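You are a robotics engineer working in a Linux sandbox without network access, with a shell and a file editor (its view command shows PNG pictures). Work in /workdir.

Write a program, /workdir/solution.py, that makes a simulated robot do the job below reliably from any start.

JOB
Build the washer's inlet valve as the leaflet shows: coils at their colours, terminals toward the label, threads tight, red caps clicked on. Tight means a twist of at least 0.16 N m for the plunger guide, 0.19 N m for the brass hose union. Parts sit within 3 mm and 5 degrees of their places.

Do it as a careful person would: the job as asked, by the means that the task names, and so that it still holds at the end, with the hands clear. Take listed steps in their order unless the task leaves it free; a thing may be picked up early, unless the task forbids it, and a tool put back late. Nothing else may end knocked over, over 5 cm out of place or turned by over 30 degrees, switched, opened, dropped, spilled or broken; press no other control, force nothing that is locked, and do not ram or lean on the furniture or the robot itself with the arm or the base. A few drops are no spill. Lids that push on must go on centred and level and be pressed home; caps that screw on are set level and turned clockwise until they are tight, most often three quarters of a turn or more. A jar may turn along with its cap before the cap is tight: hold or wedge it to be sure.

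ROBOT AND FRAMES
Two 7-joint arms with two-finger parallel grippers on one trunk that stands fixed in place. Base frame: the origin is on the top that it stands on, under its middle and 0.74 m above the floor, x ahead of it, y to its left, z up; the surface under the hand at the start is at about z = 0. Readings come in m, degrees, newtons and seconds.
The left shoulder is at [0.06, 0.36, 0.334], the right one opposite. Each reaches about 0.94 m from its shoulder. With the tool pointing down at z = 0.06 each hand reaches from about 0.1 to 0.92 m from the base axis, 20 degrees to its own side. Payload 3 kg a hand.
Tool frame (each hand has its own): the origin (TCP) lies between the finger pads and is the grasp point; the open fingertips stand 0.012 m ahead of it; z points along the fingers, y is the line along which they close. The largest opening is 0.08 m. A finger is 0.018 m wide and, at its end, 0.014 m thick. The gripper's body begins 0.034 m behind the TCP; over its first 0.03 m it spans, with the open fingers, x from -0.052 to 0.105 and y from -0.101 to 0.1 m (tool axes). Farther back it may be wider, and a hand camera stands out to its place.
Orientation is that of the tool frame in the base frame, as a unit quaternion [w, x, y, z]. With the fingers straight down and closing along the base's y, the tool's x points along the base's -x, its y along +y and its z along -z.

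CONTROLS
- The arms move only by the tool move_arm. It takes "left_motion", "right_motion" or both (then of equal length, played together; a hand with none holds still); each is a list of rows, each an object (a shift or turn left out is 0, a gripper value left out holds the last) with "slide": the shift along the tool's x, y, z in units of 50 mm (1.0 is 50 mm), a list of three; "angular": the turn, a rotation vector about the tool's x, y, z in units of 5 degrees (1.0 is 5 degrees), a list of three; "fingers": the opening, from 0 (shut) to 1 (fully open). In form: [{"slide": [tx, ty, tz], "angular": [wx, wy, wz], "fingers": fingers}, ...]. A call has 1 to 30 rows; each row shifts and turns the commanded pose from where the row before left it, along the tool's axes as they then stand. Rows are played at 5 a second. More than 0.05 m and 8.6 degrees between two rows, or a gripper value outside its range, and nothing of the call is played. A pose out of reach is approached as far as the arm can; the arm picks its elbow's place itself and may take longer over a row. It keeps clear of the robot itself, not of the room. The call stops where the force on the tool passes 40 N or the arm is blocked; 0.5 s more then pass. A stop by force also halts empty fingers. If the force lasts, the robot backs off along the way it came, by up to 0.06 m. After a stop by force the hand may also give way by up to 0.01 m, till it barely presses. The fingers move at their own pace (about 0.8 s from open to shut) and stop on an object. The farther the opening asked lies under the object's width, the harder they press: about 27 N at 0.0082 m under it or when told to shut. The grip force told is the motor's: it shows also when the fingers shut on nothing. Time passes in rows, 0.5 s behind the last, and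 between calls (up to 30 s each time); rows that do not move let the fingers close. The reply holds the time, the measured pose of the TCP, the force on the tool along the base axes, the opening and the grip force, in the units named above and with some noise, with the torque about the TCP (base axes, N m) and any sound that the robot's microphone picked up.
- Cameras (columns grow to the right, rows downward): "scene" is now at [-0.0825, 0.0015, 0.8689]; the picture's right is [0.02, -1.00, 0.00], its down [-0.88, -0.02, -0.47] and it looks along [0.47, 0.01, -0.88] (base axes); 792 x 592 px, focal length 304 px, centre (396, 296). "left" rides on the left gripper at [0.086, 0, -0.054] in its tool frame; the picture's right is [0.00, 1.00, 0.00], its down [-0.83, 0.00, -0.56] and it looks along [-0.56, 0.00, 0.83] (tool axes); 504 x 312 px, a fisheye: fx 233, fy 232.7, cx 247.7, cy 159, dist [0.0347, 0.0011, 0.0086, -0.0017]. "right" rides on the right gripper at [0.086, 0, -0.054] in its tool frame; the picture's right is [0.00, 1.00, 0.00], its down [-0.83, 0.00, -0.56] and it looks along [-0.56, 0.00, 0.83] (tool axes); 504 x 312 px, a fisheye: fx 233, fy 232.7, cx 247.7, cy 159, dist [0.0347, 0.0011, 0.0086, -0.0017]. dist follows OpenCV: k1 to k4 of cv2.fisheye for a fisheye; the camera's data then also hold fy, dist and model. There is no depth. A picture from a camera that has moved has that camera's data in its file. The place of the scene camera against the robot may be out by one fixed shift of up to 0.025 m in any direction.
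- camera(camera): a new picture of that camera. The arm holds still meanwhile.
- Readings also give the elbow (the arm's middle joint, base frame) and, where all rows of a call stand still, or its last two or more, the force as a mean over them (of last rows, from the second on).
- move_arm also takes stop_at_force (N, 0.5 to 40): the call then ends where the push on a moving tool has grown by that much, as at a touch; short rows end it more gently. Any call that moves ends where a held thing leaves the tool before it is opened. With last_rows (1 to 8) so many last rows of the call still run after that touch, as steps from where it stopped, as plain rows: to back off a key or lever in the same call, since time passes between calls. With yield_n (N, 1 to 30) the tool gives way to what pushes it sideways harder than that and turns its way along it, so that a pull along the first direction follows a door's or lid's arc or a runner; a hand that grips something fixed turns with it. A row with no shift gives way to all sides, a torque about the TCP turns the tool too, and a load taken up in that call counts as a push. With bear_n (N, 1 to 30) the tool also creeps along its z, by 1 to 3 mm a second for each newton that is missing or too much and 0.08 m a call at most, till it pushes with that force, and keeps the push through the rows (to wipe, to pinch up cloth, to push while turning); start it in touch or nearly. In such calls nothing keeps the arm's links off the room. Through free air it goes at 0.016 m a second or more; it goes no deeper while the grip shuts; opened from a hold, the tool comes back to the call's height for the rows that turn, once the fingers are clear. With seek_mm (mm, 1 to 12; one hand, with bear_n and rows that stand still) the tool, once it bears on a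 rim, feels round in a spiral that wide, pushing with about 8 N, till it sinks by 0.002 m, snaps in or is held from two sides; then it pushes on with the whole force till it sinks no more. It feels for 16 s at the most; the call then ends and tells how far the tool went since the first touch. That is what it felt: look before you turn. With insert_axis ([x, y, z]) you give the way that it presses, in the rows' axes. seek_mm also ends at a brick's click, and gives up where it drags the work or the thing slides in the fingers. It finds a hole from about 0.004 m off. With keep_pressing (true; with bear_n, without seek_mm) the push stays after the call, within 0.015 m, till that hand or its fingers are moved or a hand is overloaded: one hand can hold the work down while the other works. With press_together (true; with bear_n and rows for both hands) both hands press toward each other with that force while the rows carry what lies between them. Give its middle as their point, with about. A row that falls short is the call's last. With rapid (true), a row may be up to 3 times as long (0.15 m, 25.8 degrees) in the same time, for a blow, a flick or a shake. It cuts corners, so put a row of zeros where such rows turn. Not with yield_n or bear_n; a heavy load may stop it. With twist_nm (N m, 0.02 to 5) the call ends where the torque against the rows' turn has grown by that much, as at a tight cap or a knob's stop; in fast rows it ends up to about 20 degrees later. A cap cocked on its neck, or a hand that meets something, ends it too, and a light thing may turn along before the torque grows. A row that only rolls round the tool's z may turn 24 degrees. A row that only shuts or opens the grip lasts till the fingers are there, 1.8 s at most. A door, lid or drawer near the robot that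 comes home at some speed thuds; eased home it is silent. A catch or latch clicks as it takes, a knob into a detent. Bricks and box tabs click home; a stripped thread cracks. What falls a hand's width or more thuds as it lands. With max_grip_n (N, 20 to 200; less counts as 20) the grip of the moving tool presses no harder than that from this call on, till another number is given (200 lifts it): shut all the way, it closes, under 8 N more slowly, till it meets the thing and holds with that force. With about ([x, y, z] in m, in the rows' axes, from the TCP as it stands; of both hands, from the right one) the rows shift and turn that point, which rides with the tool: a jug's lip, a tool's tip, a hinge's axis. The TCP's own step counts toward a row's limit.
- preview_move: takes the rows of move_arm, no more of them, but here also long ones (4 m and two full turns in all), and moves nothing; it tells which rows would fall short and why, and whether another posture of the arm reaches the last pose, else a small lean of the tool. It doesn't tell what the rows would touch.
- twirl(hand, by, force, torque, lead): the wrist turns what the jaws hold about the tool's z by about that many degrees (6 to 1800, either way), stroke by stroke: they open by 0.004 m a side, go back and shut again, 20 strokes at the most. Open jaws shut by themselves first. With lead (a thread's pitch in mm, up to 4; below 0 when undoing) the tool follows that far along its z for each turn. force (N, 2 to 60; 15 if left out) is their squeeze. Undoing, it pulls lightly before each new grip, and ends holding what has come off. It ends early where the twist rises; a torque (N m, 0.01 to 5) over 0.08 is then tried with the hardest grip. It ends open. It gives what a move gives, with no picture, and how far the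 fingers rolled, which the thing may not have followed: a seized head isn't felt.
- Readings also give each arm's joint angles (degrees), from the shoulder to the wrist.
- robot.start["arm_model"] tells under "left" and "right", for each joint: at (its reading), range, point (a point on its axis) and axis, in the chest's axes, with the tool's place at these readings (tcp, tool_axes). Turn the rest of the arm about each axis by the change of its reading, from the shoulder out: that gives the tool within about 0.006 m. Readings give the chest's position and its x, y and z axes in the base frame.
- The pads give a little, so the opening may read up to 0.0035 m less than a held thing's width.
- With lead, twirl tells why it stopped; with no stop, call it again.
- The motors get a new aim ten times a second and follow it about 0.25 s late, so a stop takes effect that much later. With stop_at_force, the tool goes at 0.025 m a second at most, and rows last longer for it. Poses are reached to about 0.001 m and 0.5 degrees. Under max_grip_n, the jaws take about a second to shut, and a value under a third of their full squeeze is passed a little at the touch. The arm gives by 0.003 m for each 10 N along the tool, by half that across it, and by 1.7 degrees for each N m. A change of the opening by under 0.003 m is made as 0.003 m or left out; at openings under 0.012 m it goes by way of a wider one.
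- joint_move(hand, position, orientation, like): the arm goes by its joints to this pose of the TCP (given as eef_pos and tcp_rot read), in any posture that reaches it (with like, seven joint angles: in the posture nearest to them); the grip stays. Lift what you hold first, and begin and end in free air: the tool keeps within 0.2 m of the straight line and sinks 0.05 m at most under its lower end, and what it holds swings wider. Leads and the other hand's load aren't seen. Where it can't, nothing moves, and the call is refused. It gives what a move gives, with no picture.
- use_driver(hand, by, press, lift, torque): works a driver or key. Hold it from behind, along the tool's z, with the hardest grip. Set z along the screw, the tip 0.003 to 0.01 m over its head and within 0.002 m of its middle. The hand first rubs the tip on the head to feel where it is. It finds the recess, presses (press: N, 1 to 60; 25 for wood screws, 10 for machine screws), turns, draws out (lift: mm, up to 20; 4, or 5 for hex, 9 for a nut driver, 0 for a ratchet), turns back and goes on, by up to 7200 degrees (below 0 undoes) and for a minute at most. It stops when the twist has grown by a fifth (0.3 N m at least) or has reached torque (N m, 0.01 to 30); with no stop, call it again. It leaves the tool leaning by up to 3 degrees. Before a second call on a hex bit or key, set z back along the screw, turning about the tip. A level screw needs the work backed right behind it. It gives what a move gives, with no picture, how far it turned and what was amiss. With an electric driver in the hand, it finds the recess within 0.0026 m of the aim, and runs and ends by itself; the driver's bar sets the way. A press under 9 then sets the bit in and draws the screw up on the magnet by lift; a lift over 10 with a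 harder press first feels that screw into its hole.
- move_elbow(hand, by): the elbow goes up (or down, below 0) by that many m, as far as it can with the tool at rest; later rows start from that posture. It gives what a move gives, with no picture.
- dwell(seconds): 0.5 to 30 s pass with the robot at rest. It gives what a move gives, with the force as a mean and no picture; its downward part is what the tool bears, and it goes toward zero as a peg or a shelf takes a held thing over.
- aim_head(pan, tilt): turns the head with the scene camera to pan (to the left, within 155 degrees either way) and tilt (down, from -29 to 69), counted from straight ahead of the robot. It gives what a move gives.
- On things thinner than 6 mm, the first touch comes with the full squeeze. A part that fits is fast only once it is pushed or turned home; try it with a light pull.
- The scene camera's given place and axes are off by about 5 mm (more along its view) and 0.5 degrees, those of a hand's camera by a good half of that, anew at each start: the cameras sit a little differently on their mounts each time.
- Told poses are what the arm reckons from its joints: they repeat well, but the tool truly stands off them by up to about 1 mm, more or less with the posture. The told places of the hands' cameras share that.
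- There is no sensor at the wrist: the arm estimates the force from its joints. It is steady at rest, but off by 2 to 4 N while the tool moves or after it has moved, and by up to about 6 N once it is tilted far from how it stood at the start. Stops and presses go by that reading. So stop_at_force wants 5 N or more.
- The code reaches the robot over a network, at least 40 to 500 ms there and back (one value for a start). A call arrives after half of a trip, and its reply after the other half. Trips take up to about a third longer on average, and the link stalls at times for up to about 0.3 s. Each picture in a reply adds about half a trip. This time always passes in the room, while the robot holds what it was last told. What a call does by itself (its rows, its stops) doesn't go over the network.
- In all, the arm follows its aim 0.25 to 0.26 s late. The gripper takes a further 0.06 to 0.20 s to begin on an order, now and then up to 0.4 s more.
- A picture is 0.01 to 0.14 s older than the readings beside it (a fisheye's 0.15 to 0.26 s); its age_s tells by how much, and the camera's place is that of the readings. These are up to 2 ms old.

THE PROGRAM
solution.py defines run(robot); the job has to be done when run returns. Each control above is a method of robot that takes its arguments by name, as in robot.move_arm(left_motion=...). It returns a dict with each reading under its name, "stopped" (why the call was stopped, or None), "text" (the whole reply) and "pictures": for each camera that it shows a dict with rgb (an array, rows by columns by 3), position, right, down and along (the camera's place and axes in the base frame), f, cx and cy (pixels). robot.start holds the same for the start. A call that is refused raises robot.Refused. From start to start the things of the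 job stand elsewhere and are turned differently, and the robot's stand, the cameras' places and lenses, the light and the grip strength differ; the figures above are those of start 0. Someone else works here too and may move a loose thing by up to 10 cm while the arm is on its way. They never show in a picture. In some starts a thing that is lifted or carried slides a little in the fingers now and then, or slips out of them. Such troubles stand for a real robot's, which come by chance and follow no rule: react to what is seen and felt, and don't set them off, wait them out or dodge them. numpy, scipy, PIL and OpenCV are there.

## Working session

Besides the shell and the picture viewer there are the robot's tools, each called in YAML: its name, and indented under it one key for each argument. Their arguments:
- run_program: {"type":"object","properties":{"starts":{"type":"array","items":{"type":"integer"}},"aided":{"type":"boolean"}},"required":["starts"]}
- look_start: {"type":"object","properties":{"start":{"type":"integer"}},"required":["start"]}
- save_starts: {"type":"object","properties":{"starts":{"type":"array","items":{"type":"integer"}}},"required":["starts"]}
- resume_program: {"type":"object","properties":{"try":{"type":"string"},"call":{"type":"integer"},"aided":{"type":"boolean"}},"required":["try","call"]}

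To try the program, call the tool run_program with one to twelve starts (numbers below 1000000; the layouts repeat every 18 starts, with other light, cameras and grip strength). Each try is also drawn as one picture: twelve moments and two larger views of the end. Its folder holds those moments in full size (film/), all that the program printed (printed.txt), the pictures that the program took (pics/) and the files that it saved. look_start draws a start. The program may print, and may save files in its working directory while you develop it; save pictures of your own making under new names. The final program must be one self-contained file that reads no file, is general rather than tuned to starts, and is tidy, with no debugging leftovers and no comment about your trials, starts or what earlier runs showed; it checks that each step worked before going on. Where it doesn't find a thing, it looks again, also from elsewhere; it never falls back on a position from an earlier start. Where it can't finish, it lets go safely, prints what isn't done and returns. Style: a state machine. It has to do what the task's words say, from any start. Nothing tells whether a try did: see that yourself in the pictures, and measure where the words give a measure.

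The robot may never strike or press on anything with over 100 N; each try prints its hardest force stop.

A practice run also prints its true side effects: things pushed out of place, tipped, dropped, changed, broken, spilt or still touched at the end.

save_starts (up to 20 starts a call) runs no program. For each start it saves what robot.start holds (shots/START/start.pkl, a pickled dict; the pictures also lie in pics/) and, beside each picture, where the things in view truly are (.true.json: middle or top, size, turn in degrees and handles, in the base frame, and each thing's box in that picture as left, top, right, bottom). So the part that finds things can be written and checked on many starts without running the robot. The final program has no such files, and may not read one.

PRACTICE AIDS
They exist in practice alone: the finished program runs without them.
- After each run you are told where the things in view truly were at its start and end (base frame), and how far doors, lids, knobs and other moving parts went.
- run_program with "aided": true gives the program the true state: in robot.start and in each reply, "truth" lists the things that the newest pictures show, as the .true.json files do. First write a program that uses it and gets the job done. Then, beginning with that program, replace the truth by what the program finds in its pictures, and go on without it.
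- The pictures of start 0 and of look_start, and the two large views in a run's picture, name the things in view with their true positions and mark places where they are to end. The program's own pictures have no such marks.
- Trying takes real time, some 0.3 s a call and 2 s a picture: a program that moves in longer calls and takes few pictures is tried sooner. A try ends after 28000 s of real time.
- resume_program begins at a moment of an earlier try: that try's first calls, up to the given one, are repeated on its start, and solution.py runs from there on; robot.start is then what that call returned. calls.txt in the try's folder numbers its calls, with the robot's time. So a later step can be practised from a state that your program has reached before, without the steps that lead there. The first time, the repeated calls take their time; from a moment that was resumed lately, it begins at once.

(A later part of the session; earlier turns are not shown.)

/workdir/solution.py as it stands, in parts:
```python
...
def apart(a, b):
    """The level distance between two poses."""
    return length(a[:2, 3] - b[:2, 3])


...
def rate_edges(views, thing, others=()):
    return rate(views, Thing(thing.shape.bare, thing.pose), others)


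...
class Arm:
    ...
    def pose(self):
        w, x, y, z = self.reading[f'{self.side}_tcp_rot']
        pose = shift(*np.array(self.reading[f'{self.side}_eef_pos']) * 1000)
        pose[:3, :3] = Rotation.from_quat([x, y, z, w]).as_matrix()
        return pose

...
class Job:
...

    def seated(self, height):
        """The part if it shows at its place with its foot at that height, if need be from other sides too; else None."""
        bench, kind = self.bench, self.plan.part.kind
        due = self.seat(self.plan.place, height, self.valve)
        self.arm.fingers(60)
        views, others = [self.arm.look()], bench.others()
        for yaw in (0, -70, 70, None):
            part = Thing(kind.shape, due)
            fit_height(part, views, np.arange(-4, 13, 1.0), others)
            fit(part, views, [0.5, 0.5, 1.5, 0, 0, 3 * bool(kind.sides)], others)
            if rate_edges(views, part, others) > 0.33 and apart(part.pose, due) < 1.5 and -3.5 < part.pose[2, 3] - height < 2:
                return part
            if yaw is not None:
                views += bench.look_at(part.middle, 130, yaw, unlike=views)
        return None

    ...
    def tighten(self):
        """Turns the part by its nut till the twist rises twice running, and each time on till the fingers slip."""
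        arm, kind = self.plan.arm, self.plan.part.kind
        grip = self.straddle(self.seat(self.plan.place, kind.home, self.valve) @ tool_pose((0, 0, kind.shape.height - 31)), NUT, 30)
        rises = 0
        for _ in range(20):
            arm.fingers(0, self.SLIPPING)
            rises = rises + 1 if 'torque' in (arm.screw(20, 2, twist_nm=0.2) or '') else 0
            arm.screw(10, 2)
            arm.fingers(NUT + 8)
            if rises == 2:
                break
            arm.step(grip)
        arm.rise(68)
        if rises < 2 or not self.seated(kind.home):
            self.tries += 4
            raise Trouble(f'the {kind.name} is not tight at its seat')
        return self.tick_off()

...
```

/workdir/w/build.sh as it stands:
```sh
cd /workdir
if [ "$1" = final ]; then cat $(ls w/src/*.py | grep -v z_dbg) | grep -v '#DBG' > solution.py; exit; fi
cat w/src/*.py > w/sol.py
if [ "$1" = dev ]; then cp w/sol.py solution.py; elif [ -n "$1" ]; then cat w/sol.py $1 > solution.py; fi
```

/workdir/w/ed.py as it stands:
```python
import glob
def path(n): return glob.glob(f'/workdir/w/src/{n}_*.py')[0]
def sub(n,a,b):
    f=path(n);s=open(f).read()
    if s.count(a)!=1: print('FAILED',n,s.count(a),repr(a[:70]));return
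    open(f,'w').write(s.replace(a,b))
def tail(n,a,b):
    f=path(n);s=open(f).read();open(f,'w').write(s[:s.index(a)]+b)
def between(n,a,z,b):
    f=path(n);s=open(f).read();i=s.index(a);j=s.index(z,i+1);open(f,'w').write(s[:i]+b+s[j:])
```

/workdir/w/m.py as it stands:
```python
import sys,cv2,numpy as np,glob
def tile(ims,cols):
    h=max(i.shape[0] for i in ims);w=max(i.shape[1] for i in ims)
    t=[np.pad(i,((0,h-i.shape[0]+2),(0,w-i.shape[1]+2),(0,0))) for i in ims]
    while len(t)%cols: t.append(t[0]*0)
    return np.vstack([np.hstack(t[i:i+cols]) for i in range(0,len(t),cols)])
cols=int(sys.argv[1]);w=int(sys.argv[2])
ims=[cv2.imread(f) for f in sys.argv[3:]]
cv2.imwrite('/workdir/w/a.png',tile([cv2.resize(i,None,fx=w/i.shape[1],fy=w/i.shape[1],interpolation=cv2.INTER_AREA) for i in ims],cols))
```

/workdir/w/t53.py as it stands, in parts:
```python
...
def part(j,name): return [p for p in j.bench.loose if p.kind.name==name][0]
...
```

View /workdir/w/a.png

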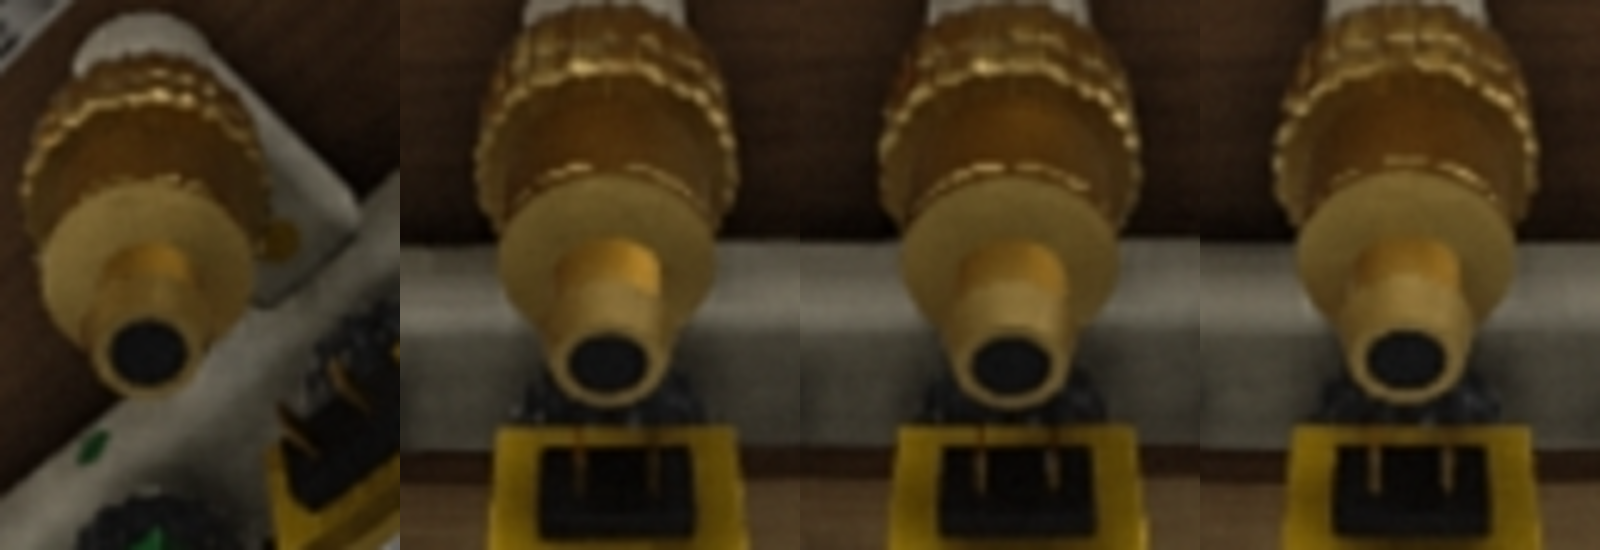

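```bash
cd /workdir; for d in runs/05[5-8]_*; do f=$(ls $d/log*.txt $d/printed.txt 2>/dev/null | head -1); echo "$d $(grep -a '  check' $f | tail -1 | cut -c1-150)"; done; echo; grep -a -h -A1 "   turn 2" runs/05[4-8]_*/log*.txt runs/05[4-8]_*/printed.txt 2>/dev/null | grep -a check | awk '{print}' | head -5; ls runs/058_start82
```

```text
runs/055_start15 
runs/056_start56    check 0.49 0.39 [0.1 0.3 0.5 0.  0.  0. ]
runs/056_start64    check 0.68 0.38 [-0.1 -0.2 -0.1  0.   0.  -0.1]
runs/056_start66    check 0.57 0.45 [-0.3  0.1  0.3  0.   0.   0. ]
runs/056_start68    check 0.49 0.42 [-0.3 -0.1  0.5  0.   0.   0. ]
runs/056_start69    check 0.63 0.53 [-0.1  0.4  0.1  0.   0.   0. ]
runs/056_start70    check 0.58 0.53 [ 0.1 -0.2 -0.   0.   0.   0. ]
runs/057_start71    check 0.67 0.37 [-0.2  0.3  0.   0.   0.   0.1]
runs/057_start72    check 0.52 0.45 [-0.2  0.2  0.7  0.   0.   0. ]
runs/057_start73    check 0.43 0.34 [-0.2  0.1  0.7  0.   0.   0. ]
runs/057_start74    check 0.68 0.38 [ 0.  -0.7  0.6  0.   0.  -0.3]
runs/057_start75    check 0.51 0.43 [ 0.  -0.3  0.2  0.   0.   0. ]
runs/057_start76    check 0.51 0.38 [ 0.1 -0.3  0.4  0.   0.   0. ]
runs/058_start77    check 0.43 0.36 [-0.3  0.1  0.5  0.   0.   0. ]
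runs/058_start78    check 0.42 0.35 [-0.3 -0.4 -0.   0.   0.   0. ]
runs/058_start79    check 0.47 0.36 [-0.3 -0.1 -0.8  0.   0.   0. ]
runs/058_start80    check 0.39 0.35 [-0.1 -0.1  0.2  0.   0.   0. ]
runs/058_start81    check 0.48 0.39 [-0.4 -0.2  0.3  0.   0.   0. ]
runs/058_start82    check 0.45 0.39 [-0.6 -0.4  0.6  0.   0.   0. ]

   check 0.56 0.31 [-0.1 -0.1 -0.8  0.   0.   0. ]
   check 0.54 0.34 [ 0.6  0.3 -0.8  0.   0.   0. ]
   check 0.53 0.33 [ 0.4 -0.6 -1.2  0.   0.   0. ]
   check 0.47 0.41 [-0.3  0.  -0.3  0.   0.   0. ]
   check 0.47 0.28 [ 0.1 -0.2 -0.3  0.   0.   0. ]
calls.txt
dbg_001_grasp.jpg
dbg_002_hand.jpg
dbg_003_hand.jpg
dbg_004_grasp.jpg
dbg_005_hand.jpg
dbg_006_hand.jpg
dbg_007_hover.jpg
dbg_008_check.jpg
dbg_009_grasp.jpg
dbg_010_hand.jpg
dbg_011_hand.jpg
dbg_012_hover.jpg
dbg_013_check.jpg
dbg_014_grasp.jpg
dbg_015_hand.jpg
dbg_016_hand.jpg
dbg_017_hover.jpg
dbg_018_check.jpg
dbg_019_grasp.jpg
dbg_020_hand.jpg
dbg_021_hand.jpg
dbg_022_hover.jpg
dbg_023_check.jpg
dbg_024_grasp.jpg
dbg_025_hand.jpg
dbg_026_hand.jpg
dbg_027_hover.jpg
dbg_028_check.jpg
dbg_029_grasp.jpg
dbg_030_hand.jpg
dbg_031_hand.jpg
dbg_032_hover.jpg
dbg_033_check.jpg
dbg_034_grasp.jpg
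dbg_035_hand.jpg
dbg_036_hand.jpg
dbg_037_hover.jpg
dbg_038_hand.jpg
dbg_039_check.jpg
dbg_040_check.jpg
dbg_041_grasp.jpg
dbg_042_hand.jpg
dbg_043_hand.jpg
dbg_044_hover.jpg
dbg_045_check.jpg
dbg_046_check.jpg
dbg_047_grasp.jpg
dbg_048_hand.jpg
dbg_049_hand.jpg
dbg_050_hover.jpg
dbg_051_check.jpg
dbg_052_check.jpg
dbg_053_grasp.jpg
dbg_054_hand.jpg
dbg_055_hand.jpg
dbg_056_hover.jpg
dbg_057_check.jpg
dbg_058_grasp.jpg
dbg_059_hand.jpg
dbg_060_hand.jpg
dbg_061_hover.jpg
dbg_062_check.jpg
dbg_063_grasp.jpg
dbg_064_hand.jpg
dbg_065_hand.jpg
dbg_066_grasp.jpg
dbg_067_hand.jpg
dbg_068_hand.jpg
dbg_069_hover.jpg
dbg_070_check.jpg
dbg_071_grasp.jpg
dbg_072_hand.jpg
dbg_073_hand.jpg
dbg_074_hover.jpg
dbg_075_check.jpg
dbg_076_grasp.jpg
dbg_077_hand.jpg
dbg_078_hand.jpg
dbg_079_hover.jpg
dbg_080_hand.jpg
dbg_081_check.jpg
dbg_082_grasp.jpg
dbg_083_hand.jpg
dbg_084_hand.jpg
dbg_085_hover.jpg
dbg_086_check.jpg
dbg_087_grasp.jpg
dbg_088_hand.jpg
dbg_089_hand.jpg
dbg_090_hover.jpg
dbg_091_check.jpg
dbg_092_grasp.jpg
dbg_093_hand.jpg
dbg_094_hand.jpg
dbg_095_hover.jpg
dbg_096_check.jpg
dbg_097_grasp.jpg
dbg_098_hand.jpg
dbg_099_hand.jpg
dbg_100_hover.jpg
dbg_101_check.jpg
dbg_102_check.jpg
film
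film.png
ground.npz
log.txt
pics
printed.txt
solution.py
st_132.pkl
st_154.pkl
st_176.pkl
st_198.pkl
st_220.pkl
st_245.pkl
st_291.pkl
st_308.pkl
st_331.pkl
st_377.pkl
st_394.pkl
st_417.pkl
st_463.pkl
st_48.pkl
st_480.pkl
st_504.pkl
st_533.pkl
st_552.pkl
st_575.pkl
st_597.pkl
st_621.pkl
st_645.pkl
st_667.pkl
st_67.pkl
st_689.pkl
st_712.pkl
st_775.pkl
st_792.pkl
st_89.pkl
```

```bash
cd /workdir/w; python3 - <<'E'
from ed import *
sub('i','''    def seated(self, height):
        """The part if it shows at its place with its foot at that height, if need be from other sides too; else None."""''','''    def seated(self, height, slack=1.0):
        """The part if it shows at its place with its foot at that height, if need be from other sides too; else None.

        slack widens all limits but the one for standing too high."""''')
sub('i','''            if rate_edges(views, part, others) > 0.33 and apart(part.pose, due) < 1.5 and -3.5 < part.pose[2, 3] - height < 2:
''','''            placed = apart(part.pose, due) < 1.5 * slack and -3.5 * slack < part.pose[2, 3] - height < 2
            if placed and slack * rate_edges(views, part, others) > 0.33:
''')
sub('i','''not self.seated(kind.home):''','''not self.seated(kind.home, 1.5 if self.tries else 1.0):''')
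E
cd ..; cp solution.py w/solution_059.py; bash w/build.sh final; diff w/solution_059.py solution.py; python3 -m py_compile solution.py && echo ok; python3 -m pyflakes solution.py 2>&1 | head
```

```text
1102a1103,1108
> def shows_terminals(views, coil):
>     """Whether the black terminal block shows where the coil's pose has it."""
>     block = apply(coil.pose, [(x, y, z) for x, z in ((-21, 21), (-22, 20), (-23, 19)) for y in (-8, -2, 0, 2, 8)])
>     return any(view.sample('black', view.project(block)).mean() > 0.4 for view in views)
> 
> 
1951,1952c1957,1960
<     def seated(self, height):
<         """The part if it shows at its place with its foot at that height, if need be from other sides too; else None."""
---
>     def seated(self, height, slack=1.0):
>         """The part if it shows at its place with its foot at that height, if need be from other sides too; else None.
> 
>         slack widens all limits but the one for standing too high."""
1961c1969,1970
<             if rate_edges(views, part, others) > 0.33 and apart(part.pose, due) < 1.5 and -3.5 < part.pose[2, 3] - height < 2:
---
>             placed = apart(part.pose, due) < 1.5 * slack and -3.5 * slack < part.pose[2, 3] - height < 2
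>             if placed and slack * rate_edges(views, part, others) > 0.33:
1979c1988
<             aimed = aim_coil(views, part, kind, self.bench.others(), 1.4)
---
>             aimed = part if shows_terminals(views, part) else aim_coil(views, part, kind, self.bench.others(), 1.4)
2050c2059
<         if rises < 2 or not self.seated(kind.home):
---
>         if rises < 2 or not self.seated(kind.home, 1.5 if self.tries else 1.0):
ok
python3.13: No module named pyflakes
```

run_program:
  starts: [89,90,91,92,93,94]

```text
start 89: the program ran to its end; ended at 2005 s after 912 calls; force stops 0; side effects: none; picture: runs/060_start89/film.png
truly, at the start (base frame, m): rubber diaphragm middle [0.229, 0.27, 0.011], turned 91.0 degrees; steel plunger middle [0.25, 0.204, 0.021], turned 91.0 degrees; blue coil middle [0.321, -0.301, 0.017], turned -65.0 degrees; rubber diaphragm middle [0.275, 0.27, 0.011], turned 91.0 degrees; steel plunger middle [0.3, 0.205, 0.021], turned 91.0 degrees; yellow coil middle [0.393, -0.277, 0.017], turned -79.0 degrees; rubber diaphragm middle [0.321, 0.271, 0.011], turned 91.0 degrees; steel plunger middle [0.35, 0.205, 0.021], turned 91.0 degrees; green coil middle [0.248, -0.323, 0.017], turned -69.0 degrees; clamp bar middle [0.46, 0.017, 0.017], turned -92.0 degrees; flow limiter middle [0.374, 0.271, 0.017], turned 91.0 degrees; mesh strainer middle [0.42, 0.206, 0.015], turned 91.0 degrees; plunger guide middle [0.226, -0.261, 0.033], turned 107.0 degrees; plunger guide middle [0.289, -0.242, 0.033], turned 107.0 degrees; plunger guide middle [0.352, -0.223, 0.033], turned 107.0 degrees; push cap middle [0.417, -0.203, 0.012], turned 107.0 degrees
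truly, at the end (base frame, m): blue coil middle [0.358, 0.059, 0.076], turned -90.0 degrees; yellow coil middle [0.358, 0.0, 0.076], turned -90.0 degrees; green coil middle [0.359, -0.058, 0.076], turned -92.0 degrees; clamp bar middle [0.365, 0.001, 0.092], turned -90.0 degrees; plunger guide middle [0.365, -0.058, 0.071], turned 106.0 degrees; plunger guide middle [0.365, 0.0, 0.071], turned 107.0 degrees; plunger guide middle [0.365, 0.058, 0.071], turned 119.0 degrees; push cap middle [0.365, -0.102, 0.102], turned 107.0 degrees; push cap middle [0.365, 0.102, 0.102], turned 105.0 degrees; brass hose union middle [0.303, 0.0, 0.069], turned 75.0 degrees; thumb nut middle [0.323, 0.612, 0.088], turned -90.0 degrees; pump housing middle [0.311, 0.56, 0.091], turned -90.0 degrees; thumb nut middle [0.323, 0.508, 0.088], turned -90.0 degrees; red scrap tray middle [0.333, 0.73, 0.015], turned -90.0 degrees; drain pump leaflet middle [0.612, 0.56, 0.133], turned -90.0 degrees; new impeller middle [0.313, 0.42, 0.012], turned -70.0 degrees
LOCATE: the diaphragm is no longer where it was
INSERT: the part slipped out of the fingers
The inlet valve is built.

start 90: the program ran to its end; ended at 1833 s after 818 calls; force stops 0; side effects: none; picture: runs/060_start90/film.png
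truly, at the start (base frame, m): rubber diaphragm middle [0.279, 0.278, 0.011], turned 79.0 degrees; steel plunger middle [0.286, 0.209, 0.021], turned 79.0 degrees; blue coil middle [0.334, -0.266, 0.017], turned -89.0 degrees; rubber diaphragm middle [0.325, 0.269, 0.011], turned 79.0 degrees; steel plunger middle [0.335, 0.199, 0.021], turned 79.0 degrees; yellow coil middle [0.41, -0.275, 0.017], turned -103.0 degrees; rubber diaphragm middle [0.37, 0.26, 0.011], turned 79.0 degrees; steel plunger middle [0.384, 0.189, 0.021], turned 79.0 degrees; green coil middle [0.259, -0.256, 0.017], turned -93.0 degrees; clamp bar middle [0.482, -0.001, 0.017], turned -87.0 degrees; flow limiter middle [0.422, 0.249, 0.017], turned 79.0 degrees; mesh strainer middle [0.452, 0.175, 0.015], turned 79.0 degrees; plunger guide middle [0.264, -0.191, 0.033], turned 83.0 degrees; plunger guide middle [0.33, -0.199, 0.033], turned 83.0 degrees; plunger guide middle [0.395, -0.208, 0.033], turned 83.0 degrees; push cap middle [0.462, -0.217, 0.012], turned 83.0 degrees
truly, at the end (base frame, m): blue coil middle [0.358, 0.058, 0.076], turned -90.0 degrees; yellow coil middle [0.359, 0.001, 0.076], turned -91.0 degrees; green coil middle [0.358, -0.057, 0.076], turned -90.0 degrees; clamp bar middle [0.364, 0.001, 0.092], turned -90.0 degrees; plunger guide middle [0.365, -0.058, 0.071], turned 87.0 degrees; plunger guide middle [0.365, 0.0, 0.071], turned 82.0 degrees; plunger guide middle [0.365, 0.058, 0.071], turned 83.0 degrees; push cap middle [0.365, 0.102, 0.102], turned 82.0 degrees; push cap middle [0.365, -0.102, 0.102], turned 81.0 degrees; brass hose union middle [0.303, 0.0, 0.069], turned 63.0 degrees; thumb nut middle [0.323, 0.612, 0.088], turned -90.0 degrees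; pump housing middle [0.311, 0.56, 0.091], turned -90.0 degrees; thumb nut middle [0.323, 0.508, 0.088], turned -90.0 degrees; red scrap tray middle [0.333, 0.73, 0.015], turned -90.0 degrees; drain pump leaflet middle [0.611, 0.56, 0.133], turned -90.0 degrees; new impeller middle [0.313, 0.42, 0.012], turned -70.0 degrees
The inlet valve is built.

start 91: the program ran to its end; ended at 2053 s after 994 calls; force stops 0; side effects: none; picture: runs/060_start91/film.png
truly, at the start (base frame, m): rubber diaphragm middle [0.168, 0.264, 0.011], turned 99.0 degrees; blue coil middle [0.271, -0.294, 0.017], turned -94.0 degrees; rubber diaphragm middle [0.213, 0.271, 0.011], turned 99.0 degrees; yellow coil middle [0.345, -0.308, 0.017], turned -108.0 degrees; rubber diaphragm middle [0.259, 0.278, 0.011], turned 99.0 degrees; steel plunger middle [0.297, 0.218, 0.021], turned 99.0 degrees; green coil middle [0.196, -0.278, 0.017], turned -98.0 degrees; clamp bar middle [0.461, 0.012, 0.017], turned -90.0 degrees; flow limiter middle [0.311, 0.287, 0.017], turned 99.0 degrees; mesh strainer middle [0.366, 0.229, 0.015], turned 99.0 degrees; plunger guide middle [0.206, -0.213, 0.033], turned 78.0 degrees; plunger guide middle [0.271, -0.226, 0.033], turned 78.0 degrees; plunger guide middle [0.335, -0.24, 0.033], turned 78.0 degrees; push cap middle [0.402, -0.254, 0.012], turned 78.0 degrees; push cap middle [0.398, -0.314, 0.012], turned 78.0 degrees; brass hose union middle [0.362, 0.296, 0.032], turned 99.0 degrees
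truly, at the end (base frame, m): blue coil middle [0.358, 0.057, 0.076], turned -90.0 degrees; yellow coil middle [0.358, 0.001, 0.076], turned -90.0 degrees; green coil middle [0.358, -0.058, 0.076], turned -90.0 degrees; clamp bar middle [0.365, 0.0, 0.092], turned -90.0 degrees; flow limiter middle [0.304, 0.0, 0.049], turned 113.0 degrees; mesh strainer middle [0.304, 0.0, 0.066], turned 144.0 degrees; plunger guide middle [0.365, -0.058, 0.071], turned 34.0 degrees; plunger guide middle [0.365, 0.0, 0.071], turned 77.0 degrees; plunger guide middle [0.365, 0.058, 0.071], turned 81.0 degrees; push cap middle [0.365, 0.102, 0.102], turned 76.0 degrees; push cap middle [0.365, -0.102, 0.102], turned 78.0 degrees; brass hose union middle [0.303, 0.0, 0.069], turned 100.0 degrees; thumb nut middle [0.323, 0.612, 0.088], turned -90.0 degrees; pump housing middle [0.311, 0.56, 0.091], turned -90.0 degrees; thumb nut middle [0.323, 0.508, 0.088], turned -90.0 degrees; red scrap tray middle [0.333, 0.73, 0.015], turned -90.0 degrees
LOCATE: the plunger guide is no longer where it was
INSERT: the part slipped out of the fingers
CHECK: the terminals of the blue coil do not point toward the label
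The inlet valve is built.

start 92: the program ran to its end; ended at 1772 s after 798 calls; force stops 0; side effects: none; picture: runs/060_start92/film.png
truly, at the start (base frame, m): rubber diaphragm middle [0.163, 0.24, 0.011], turned 88.0 degrees; steel plunger middle [0.181, 0.174, 0.021], turned 88.0 degrees; blue coil middle [0.358, -0.317, 0.017], turned -69.0 degrees; rubber diaphragm middle [0.209, 0.239, 0.011], turned 88.0 degrees; steel plunger middle [0.231, 0.172, 0.021], turned 88.0 degrees; yellow coil middle [0.432, -0.298, 0.017], turned -83.0 degrees; rubber diaphragm middle [0.255, 0.237, 0.011], turned 88.0 degrees; steel plunger middle [0.281, 0.17, 0.021], turned 88.0 degrees; green coil middle [0.284, -0.333, 0.017], turned -73.0 degrees; clamp bar middle [0.462, 0.004, 0.017], turned -92.0 degrees; flow limiter middle [0.308, 0.236, 0.017], turned 88.0 degrees; mesh strainer middle [0.351, 0.168, 0.015], turned 88.0 degrees; plunger guide middle [0.266, -0.27, 0.033], turned 103.0 degrees; plunger guide middle [0.33, -0.256, 0.033], turned 103.0 degrees; plunger guide middle [0.394, -0.241, 0.033], turned 103.0 degrees; push cap middle [0.46, -0.225, 0.012], turned 103.0 degrees
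truly, at the end (base frame, m): blue coil middle [0.358, 0.008, 0.076], turned -91.0 degrees; yellow coil middle [0.358, -0.05, 0.076], turned -90.0 degrees; green coil middle [0.358, -0.108, 0.076], turned -90.0 degrees; clamp bar middle [0.365, -0.05, 0.092], turned -90.0 degrees; flow limiter middle [0.302, -0.05, 0.049], turned 74.0 degrees; mesh strainer middle [0.302, -0.05, 0.066], turned 43.0 degrees; plunger guide middle [0.365, -0.108, 0.071], turned 83.0 degrees; plunger guide middle [0.365, -0.05, 0.071], turned 103.0 degrees; plunger guide middle [0.365, 0.008, 0.071], turned 101.0 degrees; push cap middle [0.365, 0.052, 0.102], turned 102.0 degrees; push cap middle [0.365, -0.152, 0.102], turned 104.0 degrees; brass hose union middle [0.303, -0.05, 0.069], turned 74.0 degrees; thumb nut middle [0.323, 0.562, 0.088], turned -90.0 degrees; pump housing middle [0.311, 0.51, 0.091], turned -90.0 degrees; thumb nut middle [0.323, 0.458, 0.088], turned -90.0 degrees; red scrap tray middle [0.333, 0.68, 0.015], turned -90.0 degrees
The inlet valve is built.

start 93: the program ran to its end; ended at 1886 s after 846 calls; force stops 0; side effects: none; picture: runs/060_start93/film.png
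truly, at the start (base frame, m): rubber diaphragm middle [0.164, 0.201, 0.011], turned 77.0 degrees; steel plunger middle [0.169, 0.132, 0.021], turned 77.0 degrees; blue coil middle [0.326, -0.355, 0.017], turned -80.0 degrees; rubber diaphragm middle [0.209, 0.191, 0.011], turned 77.0 degrees; steel plunger middle [0.218, 0.121, 0.021], turned 77.0 degrees; yellow coil middle [0.402, -0.35, 0.017], turned -94.0 degrees; rubber diaphragm middle [0.254, 0.181, 0.011], turned 77.0 degrees; steel plunger middle [0.267, 0.11, 0.021], turned 77.0 degrees; green coil middle [0.25, -0.358, 0.017], turned -84.0 degrees; clamp bar middle [0.481, -0.059, 0.017], turned -101.0 degrees; flow limiter middle [0.306, 0.169, 0.017], turned 77.0 degrees; mesh strainer middle [0.335, 0.095, 0.015], turned 77.0 degrees; plunger guide middle [0.244, -0.292, 0.033], turned 92.0 degrees; plunger guide middle [0.31, -0.29, 0.033], turned 92.0 degrees; plunger guide middle [0.376, -0.287, 0.033], turned 92.0 degrees; push cap middle [0.444, -0.284, 0.012], turned 92.0 degrees
truly, at the end (base frame, m): blue coil middle [0.359, -0.042, 0.076], turned -90.0 degrees; yellow coil middle [0.359, -0.101, 0.076], turned -90.0 degrees; green coil middle [0.358, -0.158, 0.076], turned -90.0 degrees; clamp bar middle [0.365, -0.1, 0.092], turned -90.0 degrees; flow limiter middle [0.302, -0.1, 0.049], turned 62.0 degrees; mesh strainer middle [0.302, -0.1, 0.066], turned 16.0 degrees; plunger guide middle [0.365, -0.158, 0.071], turned 77.0 degrees; plunger guide middle [0.365, -0.1, 0.071], turned 82.0 degrees; plunger guide middle [0.365, -0.042, 0.071], turned 62.0 degrees; push cap middle [0.365, 0.002, 0.102], turned 92.0 degrees; push cap middle [0.365, -0.202, 0.102], turned 92.0 degrees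; brass hose union middle [0.303, -0.1, 0.069], turned 78.0 degrees; thumb nut middle [0.323, 0.512, 0.088], turned -90.0 degrees; pump housing middle [0.311, 0.46, 0.091], turned -90.0 degrees; thumb nut middle [0.323, 0.408, 0.088], turned -90.0 degrees; red scrap tray middle [0.333, 0.63, 0.015], turned -90.0 degrees
GRASP: the plunger guide is not in the fingers
The inlet valve is built.

start 94: the program ran to its end; ended at 1804 s after 900 calls; force stops 0; side effects: none; picture: runs/060_start94/film.png
truly, at the start (base frame, m): rubber diaphragm middle [0.22, 0.255, 0.011], turned 102.0 degrees; steel plunger middle [0.253, 0.194, 0.021], turned 102.0 degrees; blue coil middle [0.255, -0.258, 0.017], turned -93.0 degrees; rubber diaphragm middle [0.265, 0.264, 0.011], turned 102.0 degrees; steel plunger middle [0.302, 0.204, 0.021], turned 102.0 degrees; yellow coil middle [0.33, -0.271, 0.017], turned -107.0 degrees; rubber diaphragm middle [0.31, 0.273, 0.011], turned 102.0 degrees; steel plunger middle [0.351, 0.214, 0.021], turned 102.0 degrees; green coil middle [0.181, -0.244, 0.017], turned -97.0 degrees; clamp bar middle [0.462, 0.003, 0.017], turned -90.0 degrees; flow limiter middle [0.362, 0.284, 0.017], turned 102.0 degrees; mesh strainer middle [0.419, 0.228, 0.015], turned 102.0 degrees; plunger guide middle [0.189, -0.179, 0.033], turned 79.0 degrees; plunger guide middle [0.254, -0.191, 0.033], turned 79.0 degrees; plunger guide middle [0.319, -0.203, 0.033], turned 79.0 degrees; push cap middle [0.386, -0.216, 0.012], turned 79.0 degrees
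truly, at the end (base frame, m): blue coil middle [0.358, 0.058, 0.076], turned -88.0 degrees; yellow coil middle [0.359, 0.001, 0.076], turned -90.0 degrees; green coil middle [0.359, -0.058, 0.076], turned -90.0 degrees; clamp bar middle [0.365, 0.001, 0.092], turned -90.0 degrees; flow limiter middle [0.303, 0.0, 0.049], turned 117.0 degrees; mesh strainer middle [0.303, 0.001, 0.066], turned 147.0 degrees; plunger guide middle [0.365, -0.058, 0.071], turned 94.0 degrees; plunger guide middle [0.365, 0.0, 0.071], turned 78.0 degrees; plunger guide middle [0.365, 0.058, 0.071], turned 93.0 degrees; push cap middle [0.365, 0.102, 0.102], turned 79.0 degrees; push cap middle [0.365, -0.102, 0.102], turned 80.0 degrees; brass hose union middle [0.303, 0.0, 0.069], turned 60.0 degrees; thumb nut middle [0.323, 0.612, 0.088], turned -90.0 degrees; pump housing middle [0.311, 0.56, 0.091], turned -90.0 degrees; thumb nut middle [0.323, 0.508, 0.088], turned -90.0 degrees; red scrap tray middle [0.333, 0.73, 0.015], turned -90.0 degrees
SQUARE: the part slipped out of the fingers
SQUARE: the part slipped out of the fingers
LOCATE: the hose union is no longer where it was
The inlet valve is built.
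```

View /workdir/runs/060_start94/film.png

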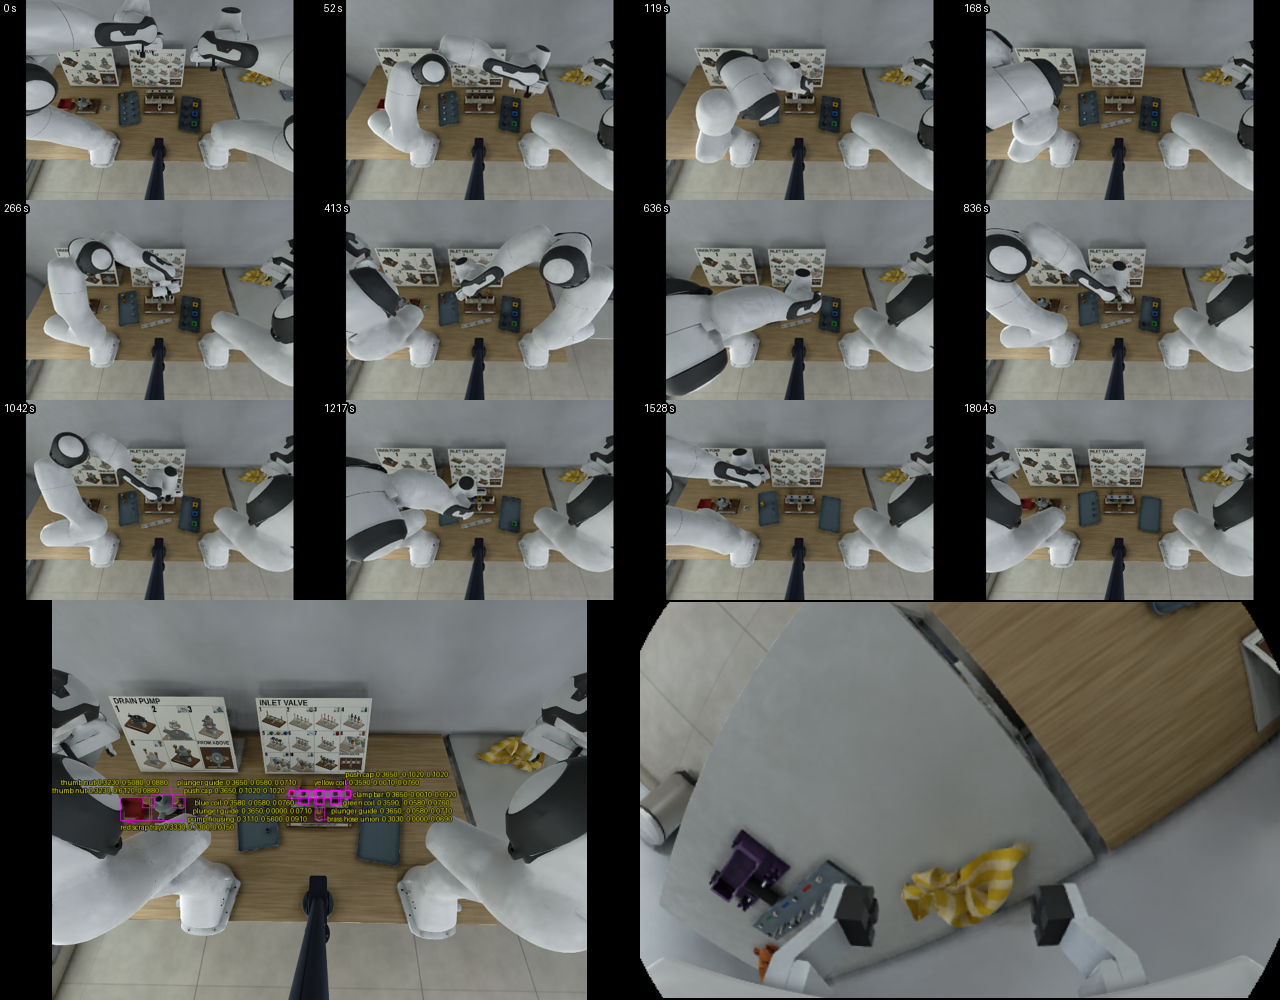

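View /workdir/runs/060_start91/film.png

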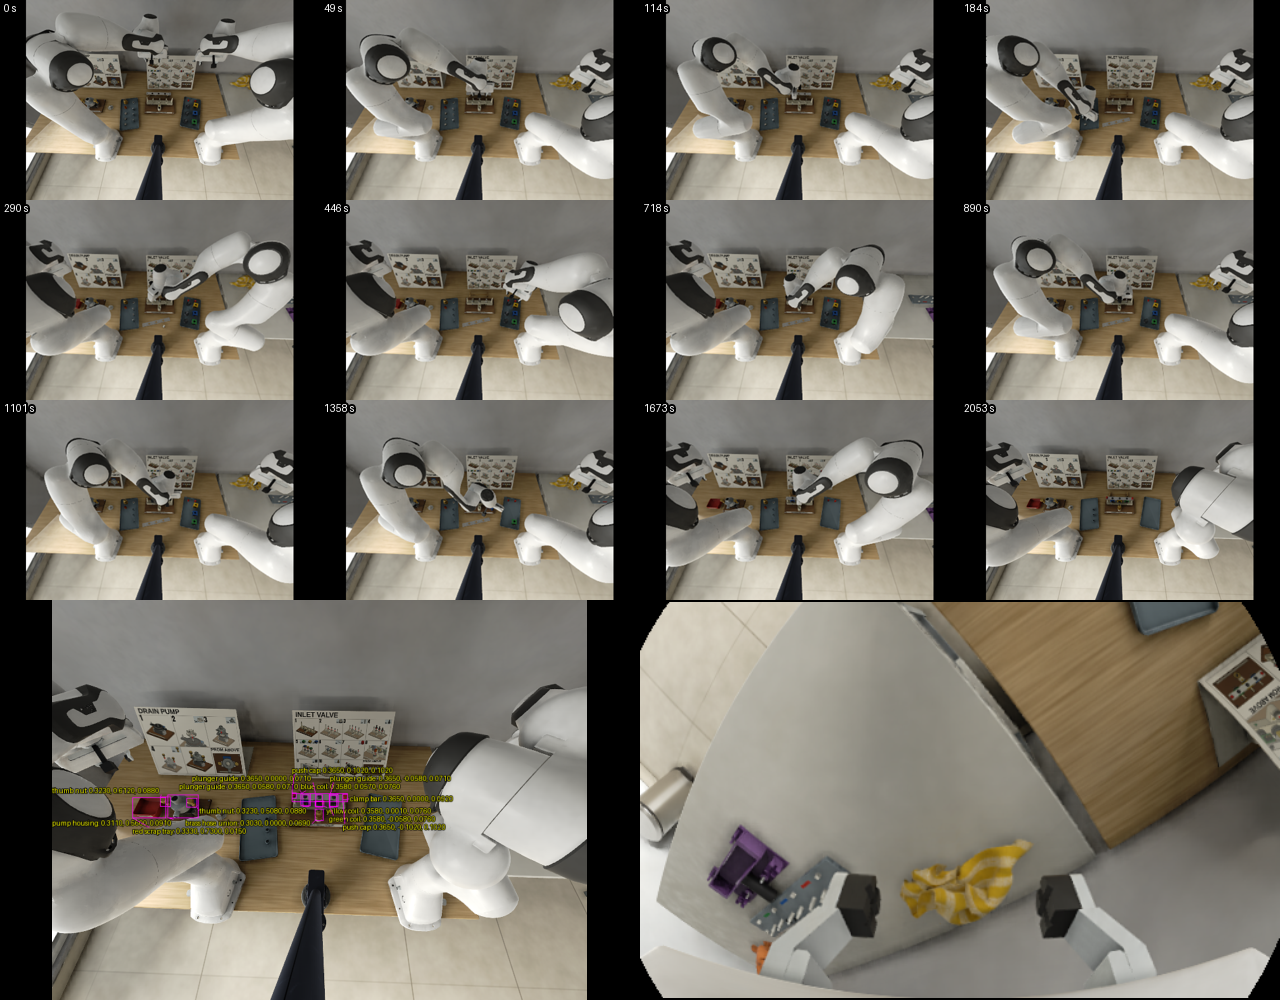

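```bash
cd /workdir; grep -n "Dropped" w/src/*.py; ls runs/060_start91/pics | grep png | sort -n | awk -F_ '$1>560 && $1<860' | tr '\n' ' '; echo; ls runs/060_start94/pics | grep png | sort -n | awk -F_ '$1>520 && $1<760' | tr '\n' ' '; ls runs/060_start89/film
```

```text
w/src/f_arm.py:9:class Dropped(Trouble):
w/src/f_arm.py:34:            raise Dropped('the part slipped out of the fingers')
w/src/i_job.py:52:                if isinstance(trouble, Dropped) and self.hold is not None:
w/src/i_job.py:376:            raise Dropped(f'the {part.kind.name} is not in the fingers')
601_left.png 607_left.png 611_left.png 614_left.png 618_left.png 626_left.png 630_left.png 635_left.png 639_left.png 642_left.png 651_left.png 654_left.png 658_left.png 661_left.png 664_left.png 667_left.png 670_left.png 673_left.png 677_left.png 686_right.png 690_right.png 693_right.png 696_right.png 710_left.png 714_left.png 717_left.png 720_left.png 729_left.png 733_left.png 738_left.png 742_left.png 745_left.png 748_left.png 763_right.png 767_right.png 770_right.png 773_right.png 781_right.png 785_right.png 792_right.png 796_right.png 799_right.png 802_right.png 812_right.png 816_right.png 819_right.png 823_right.png 831_right.png 835_right.png 840_right.png 844_right.png 847_right.png 850_right.png 858_right.png 
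552_left.png 557_left.png 561_left.png 564_left.png 567_left.png 576_left.png 580_left.png 585_left.png 589_left.png 592_left.png 595_left.png 603_left.png 613_left.png 623_left.png 633_left.png 642_left.png 646_left.png 655_right.png 659_right.png 662_right.png 665_right.png 678_left.png 682_left.png 685_left.png 689_left.png 697_left.png 701_left.png 706_left.png 710_left.png 713_left.png 716_left.png 723_left.png 728_left.png 732_left.png 735_left.png 739_left.png 743_left.png 748_left.png 753_left.png 757_left.png 00_0s.png
01_48s.png
02_98s.png
03_175s.png
04_284s.png
05_469s.png
06_730s.png
07_901s.png
08_1111s.png
09_1369s.png
10_1690s.png
11_2005s.png
```

```bash
cd /workdir; P=runs/060_start91/pics; Q=runs/060_start94/pics; python3 w/m.py 4 460 $P/642_left.png $P/664_left.png $P/729_left.png $P/733_left.png $P/748_left.png $P/781_right.png $P/785_right.png $P/816_right.png $Q/603_left.png $Q/613_left.png $Q/623_left.png $Q/633_left.png $Q/642_left.png $Q/646_left.png $Q/697_left.png $Q/701_left.png; sed -n 26,50p w/src/f_arm.py
```

```text
        self.barred, self.heard = [], ''                          # poses that it did not reach, sounds since its last grip

    def call(self, control, **arguments):
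        """Gives why the call was stopped, or None."""
        self.reading = getattr(self.robot, control)(**arguments)
        self.heard += str(self.reading.get('heard') or '')
        say('   STOP', control, [k for k in arguments], self.reading['stopped'], self.reading[self.side + '_wrist_force']) if self.reading['stopped'] and ('40' in self.reading['stopped'] or not {'stop_at_force', 'twist_nm', 'seek_mm'} & set(arguments)) else None  #DBG
        if 'left the tool' in (self.reading['stopped'] or ''):
            raise Dropped('the part slipped out of the fingers')
        return self.reading['stopped']

    @property
    def pose(self):
        w, x, y, z = self.reading[f'{self.side}_tcp_rot']
        pose = shift(*np.array(self.reading[f'{self.side}_eef_pos']) * 1000)
        pose[:3, :3] = Rotation.from_quat([x, y, z, w]).as_matrix()
        return pose

    @property
    def opening(self):
        return self.reading[f'{self.side}_gripper_width'] * 1000

    @property
    def holding(self):
        return self.reading[f'{self.side}_grasp_force'] > 0.6
```

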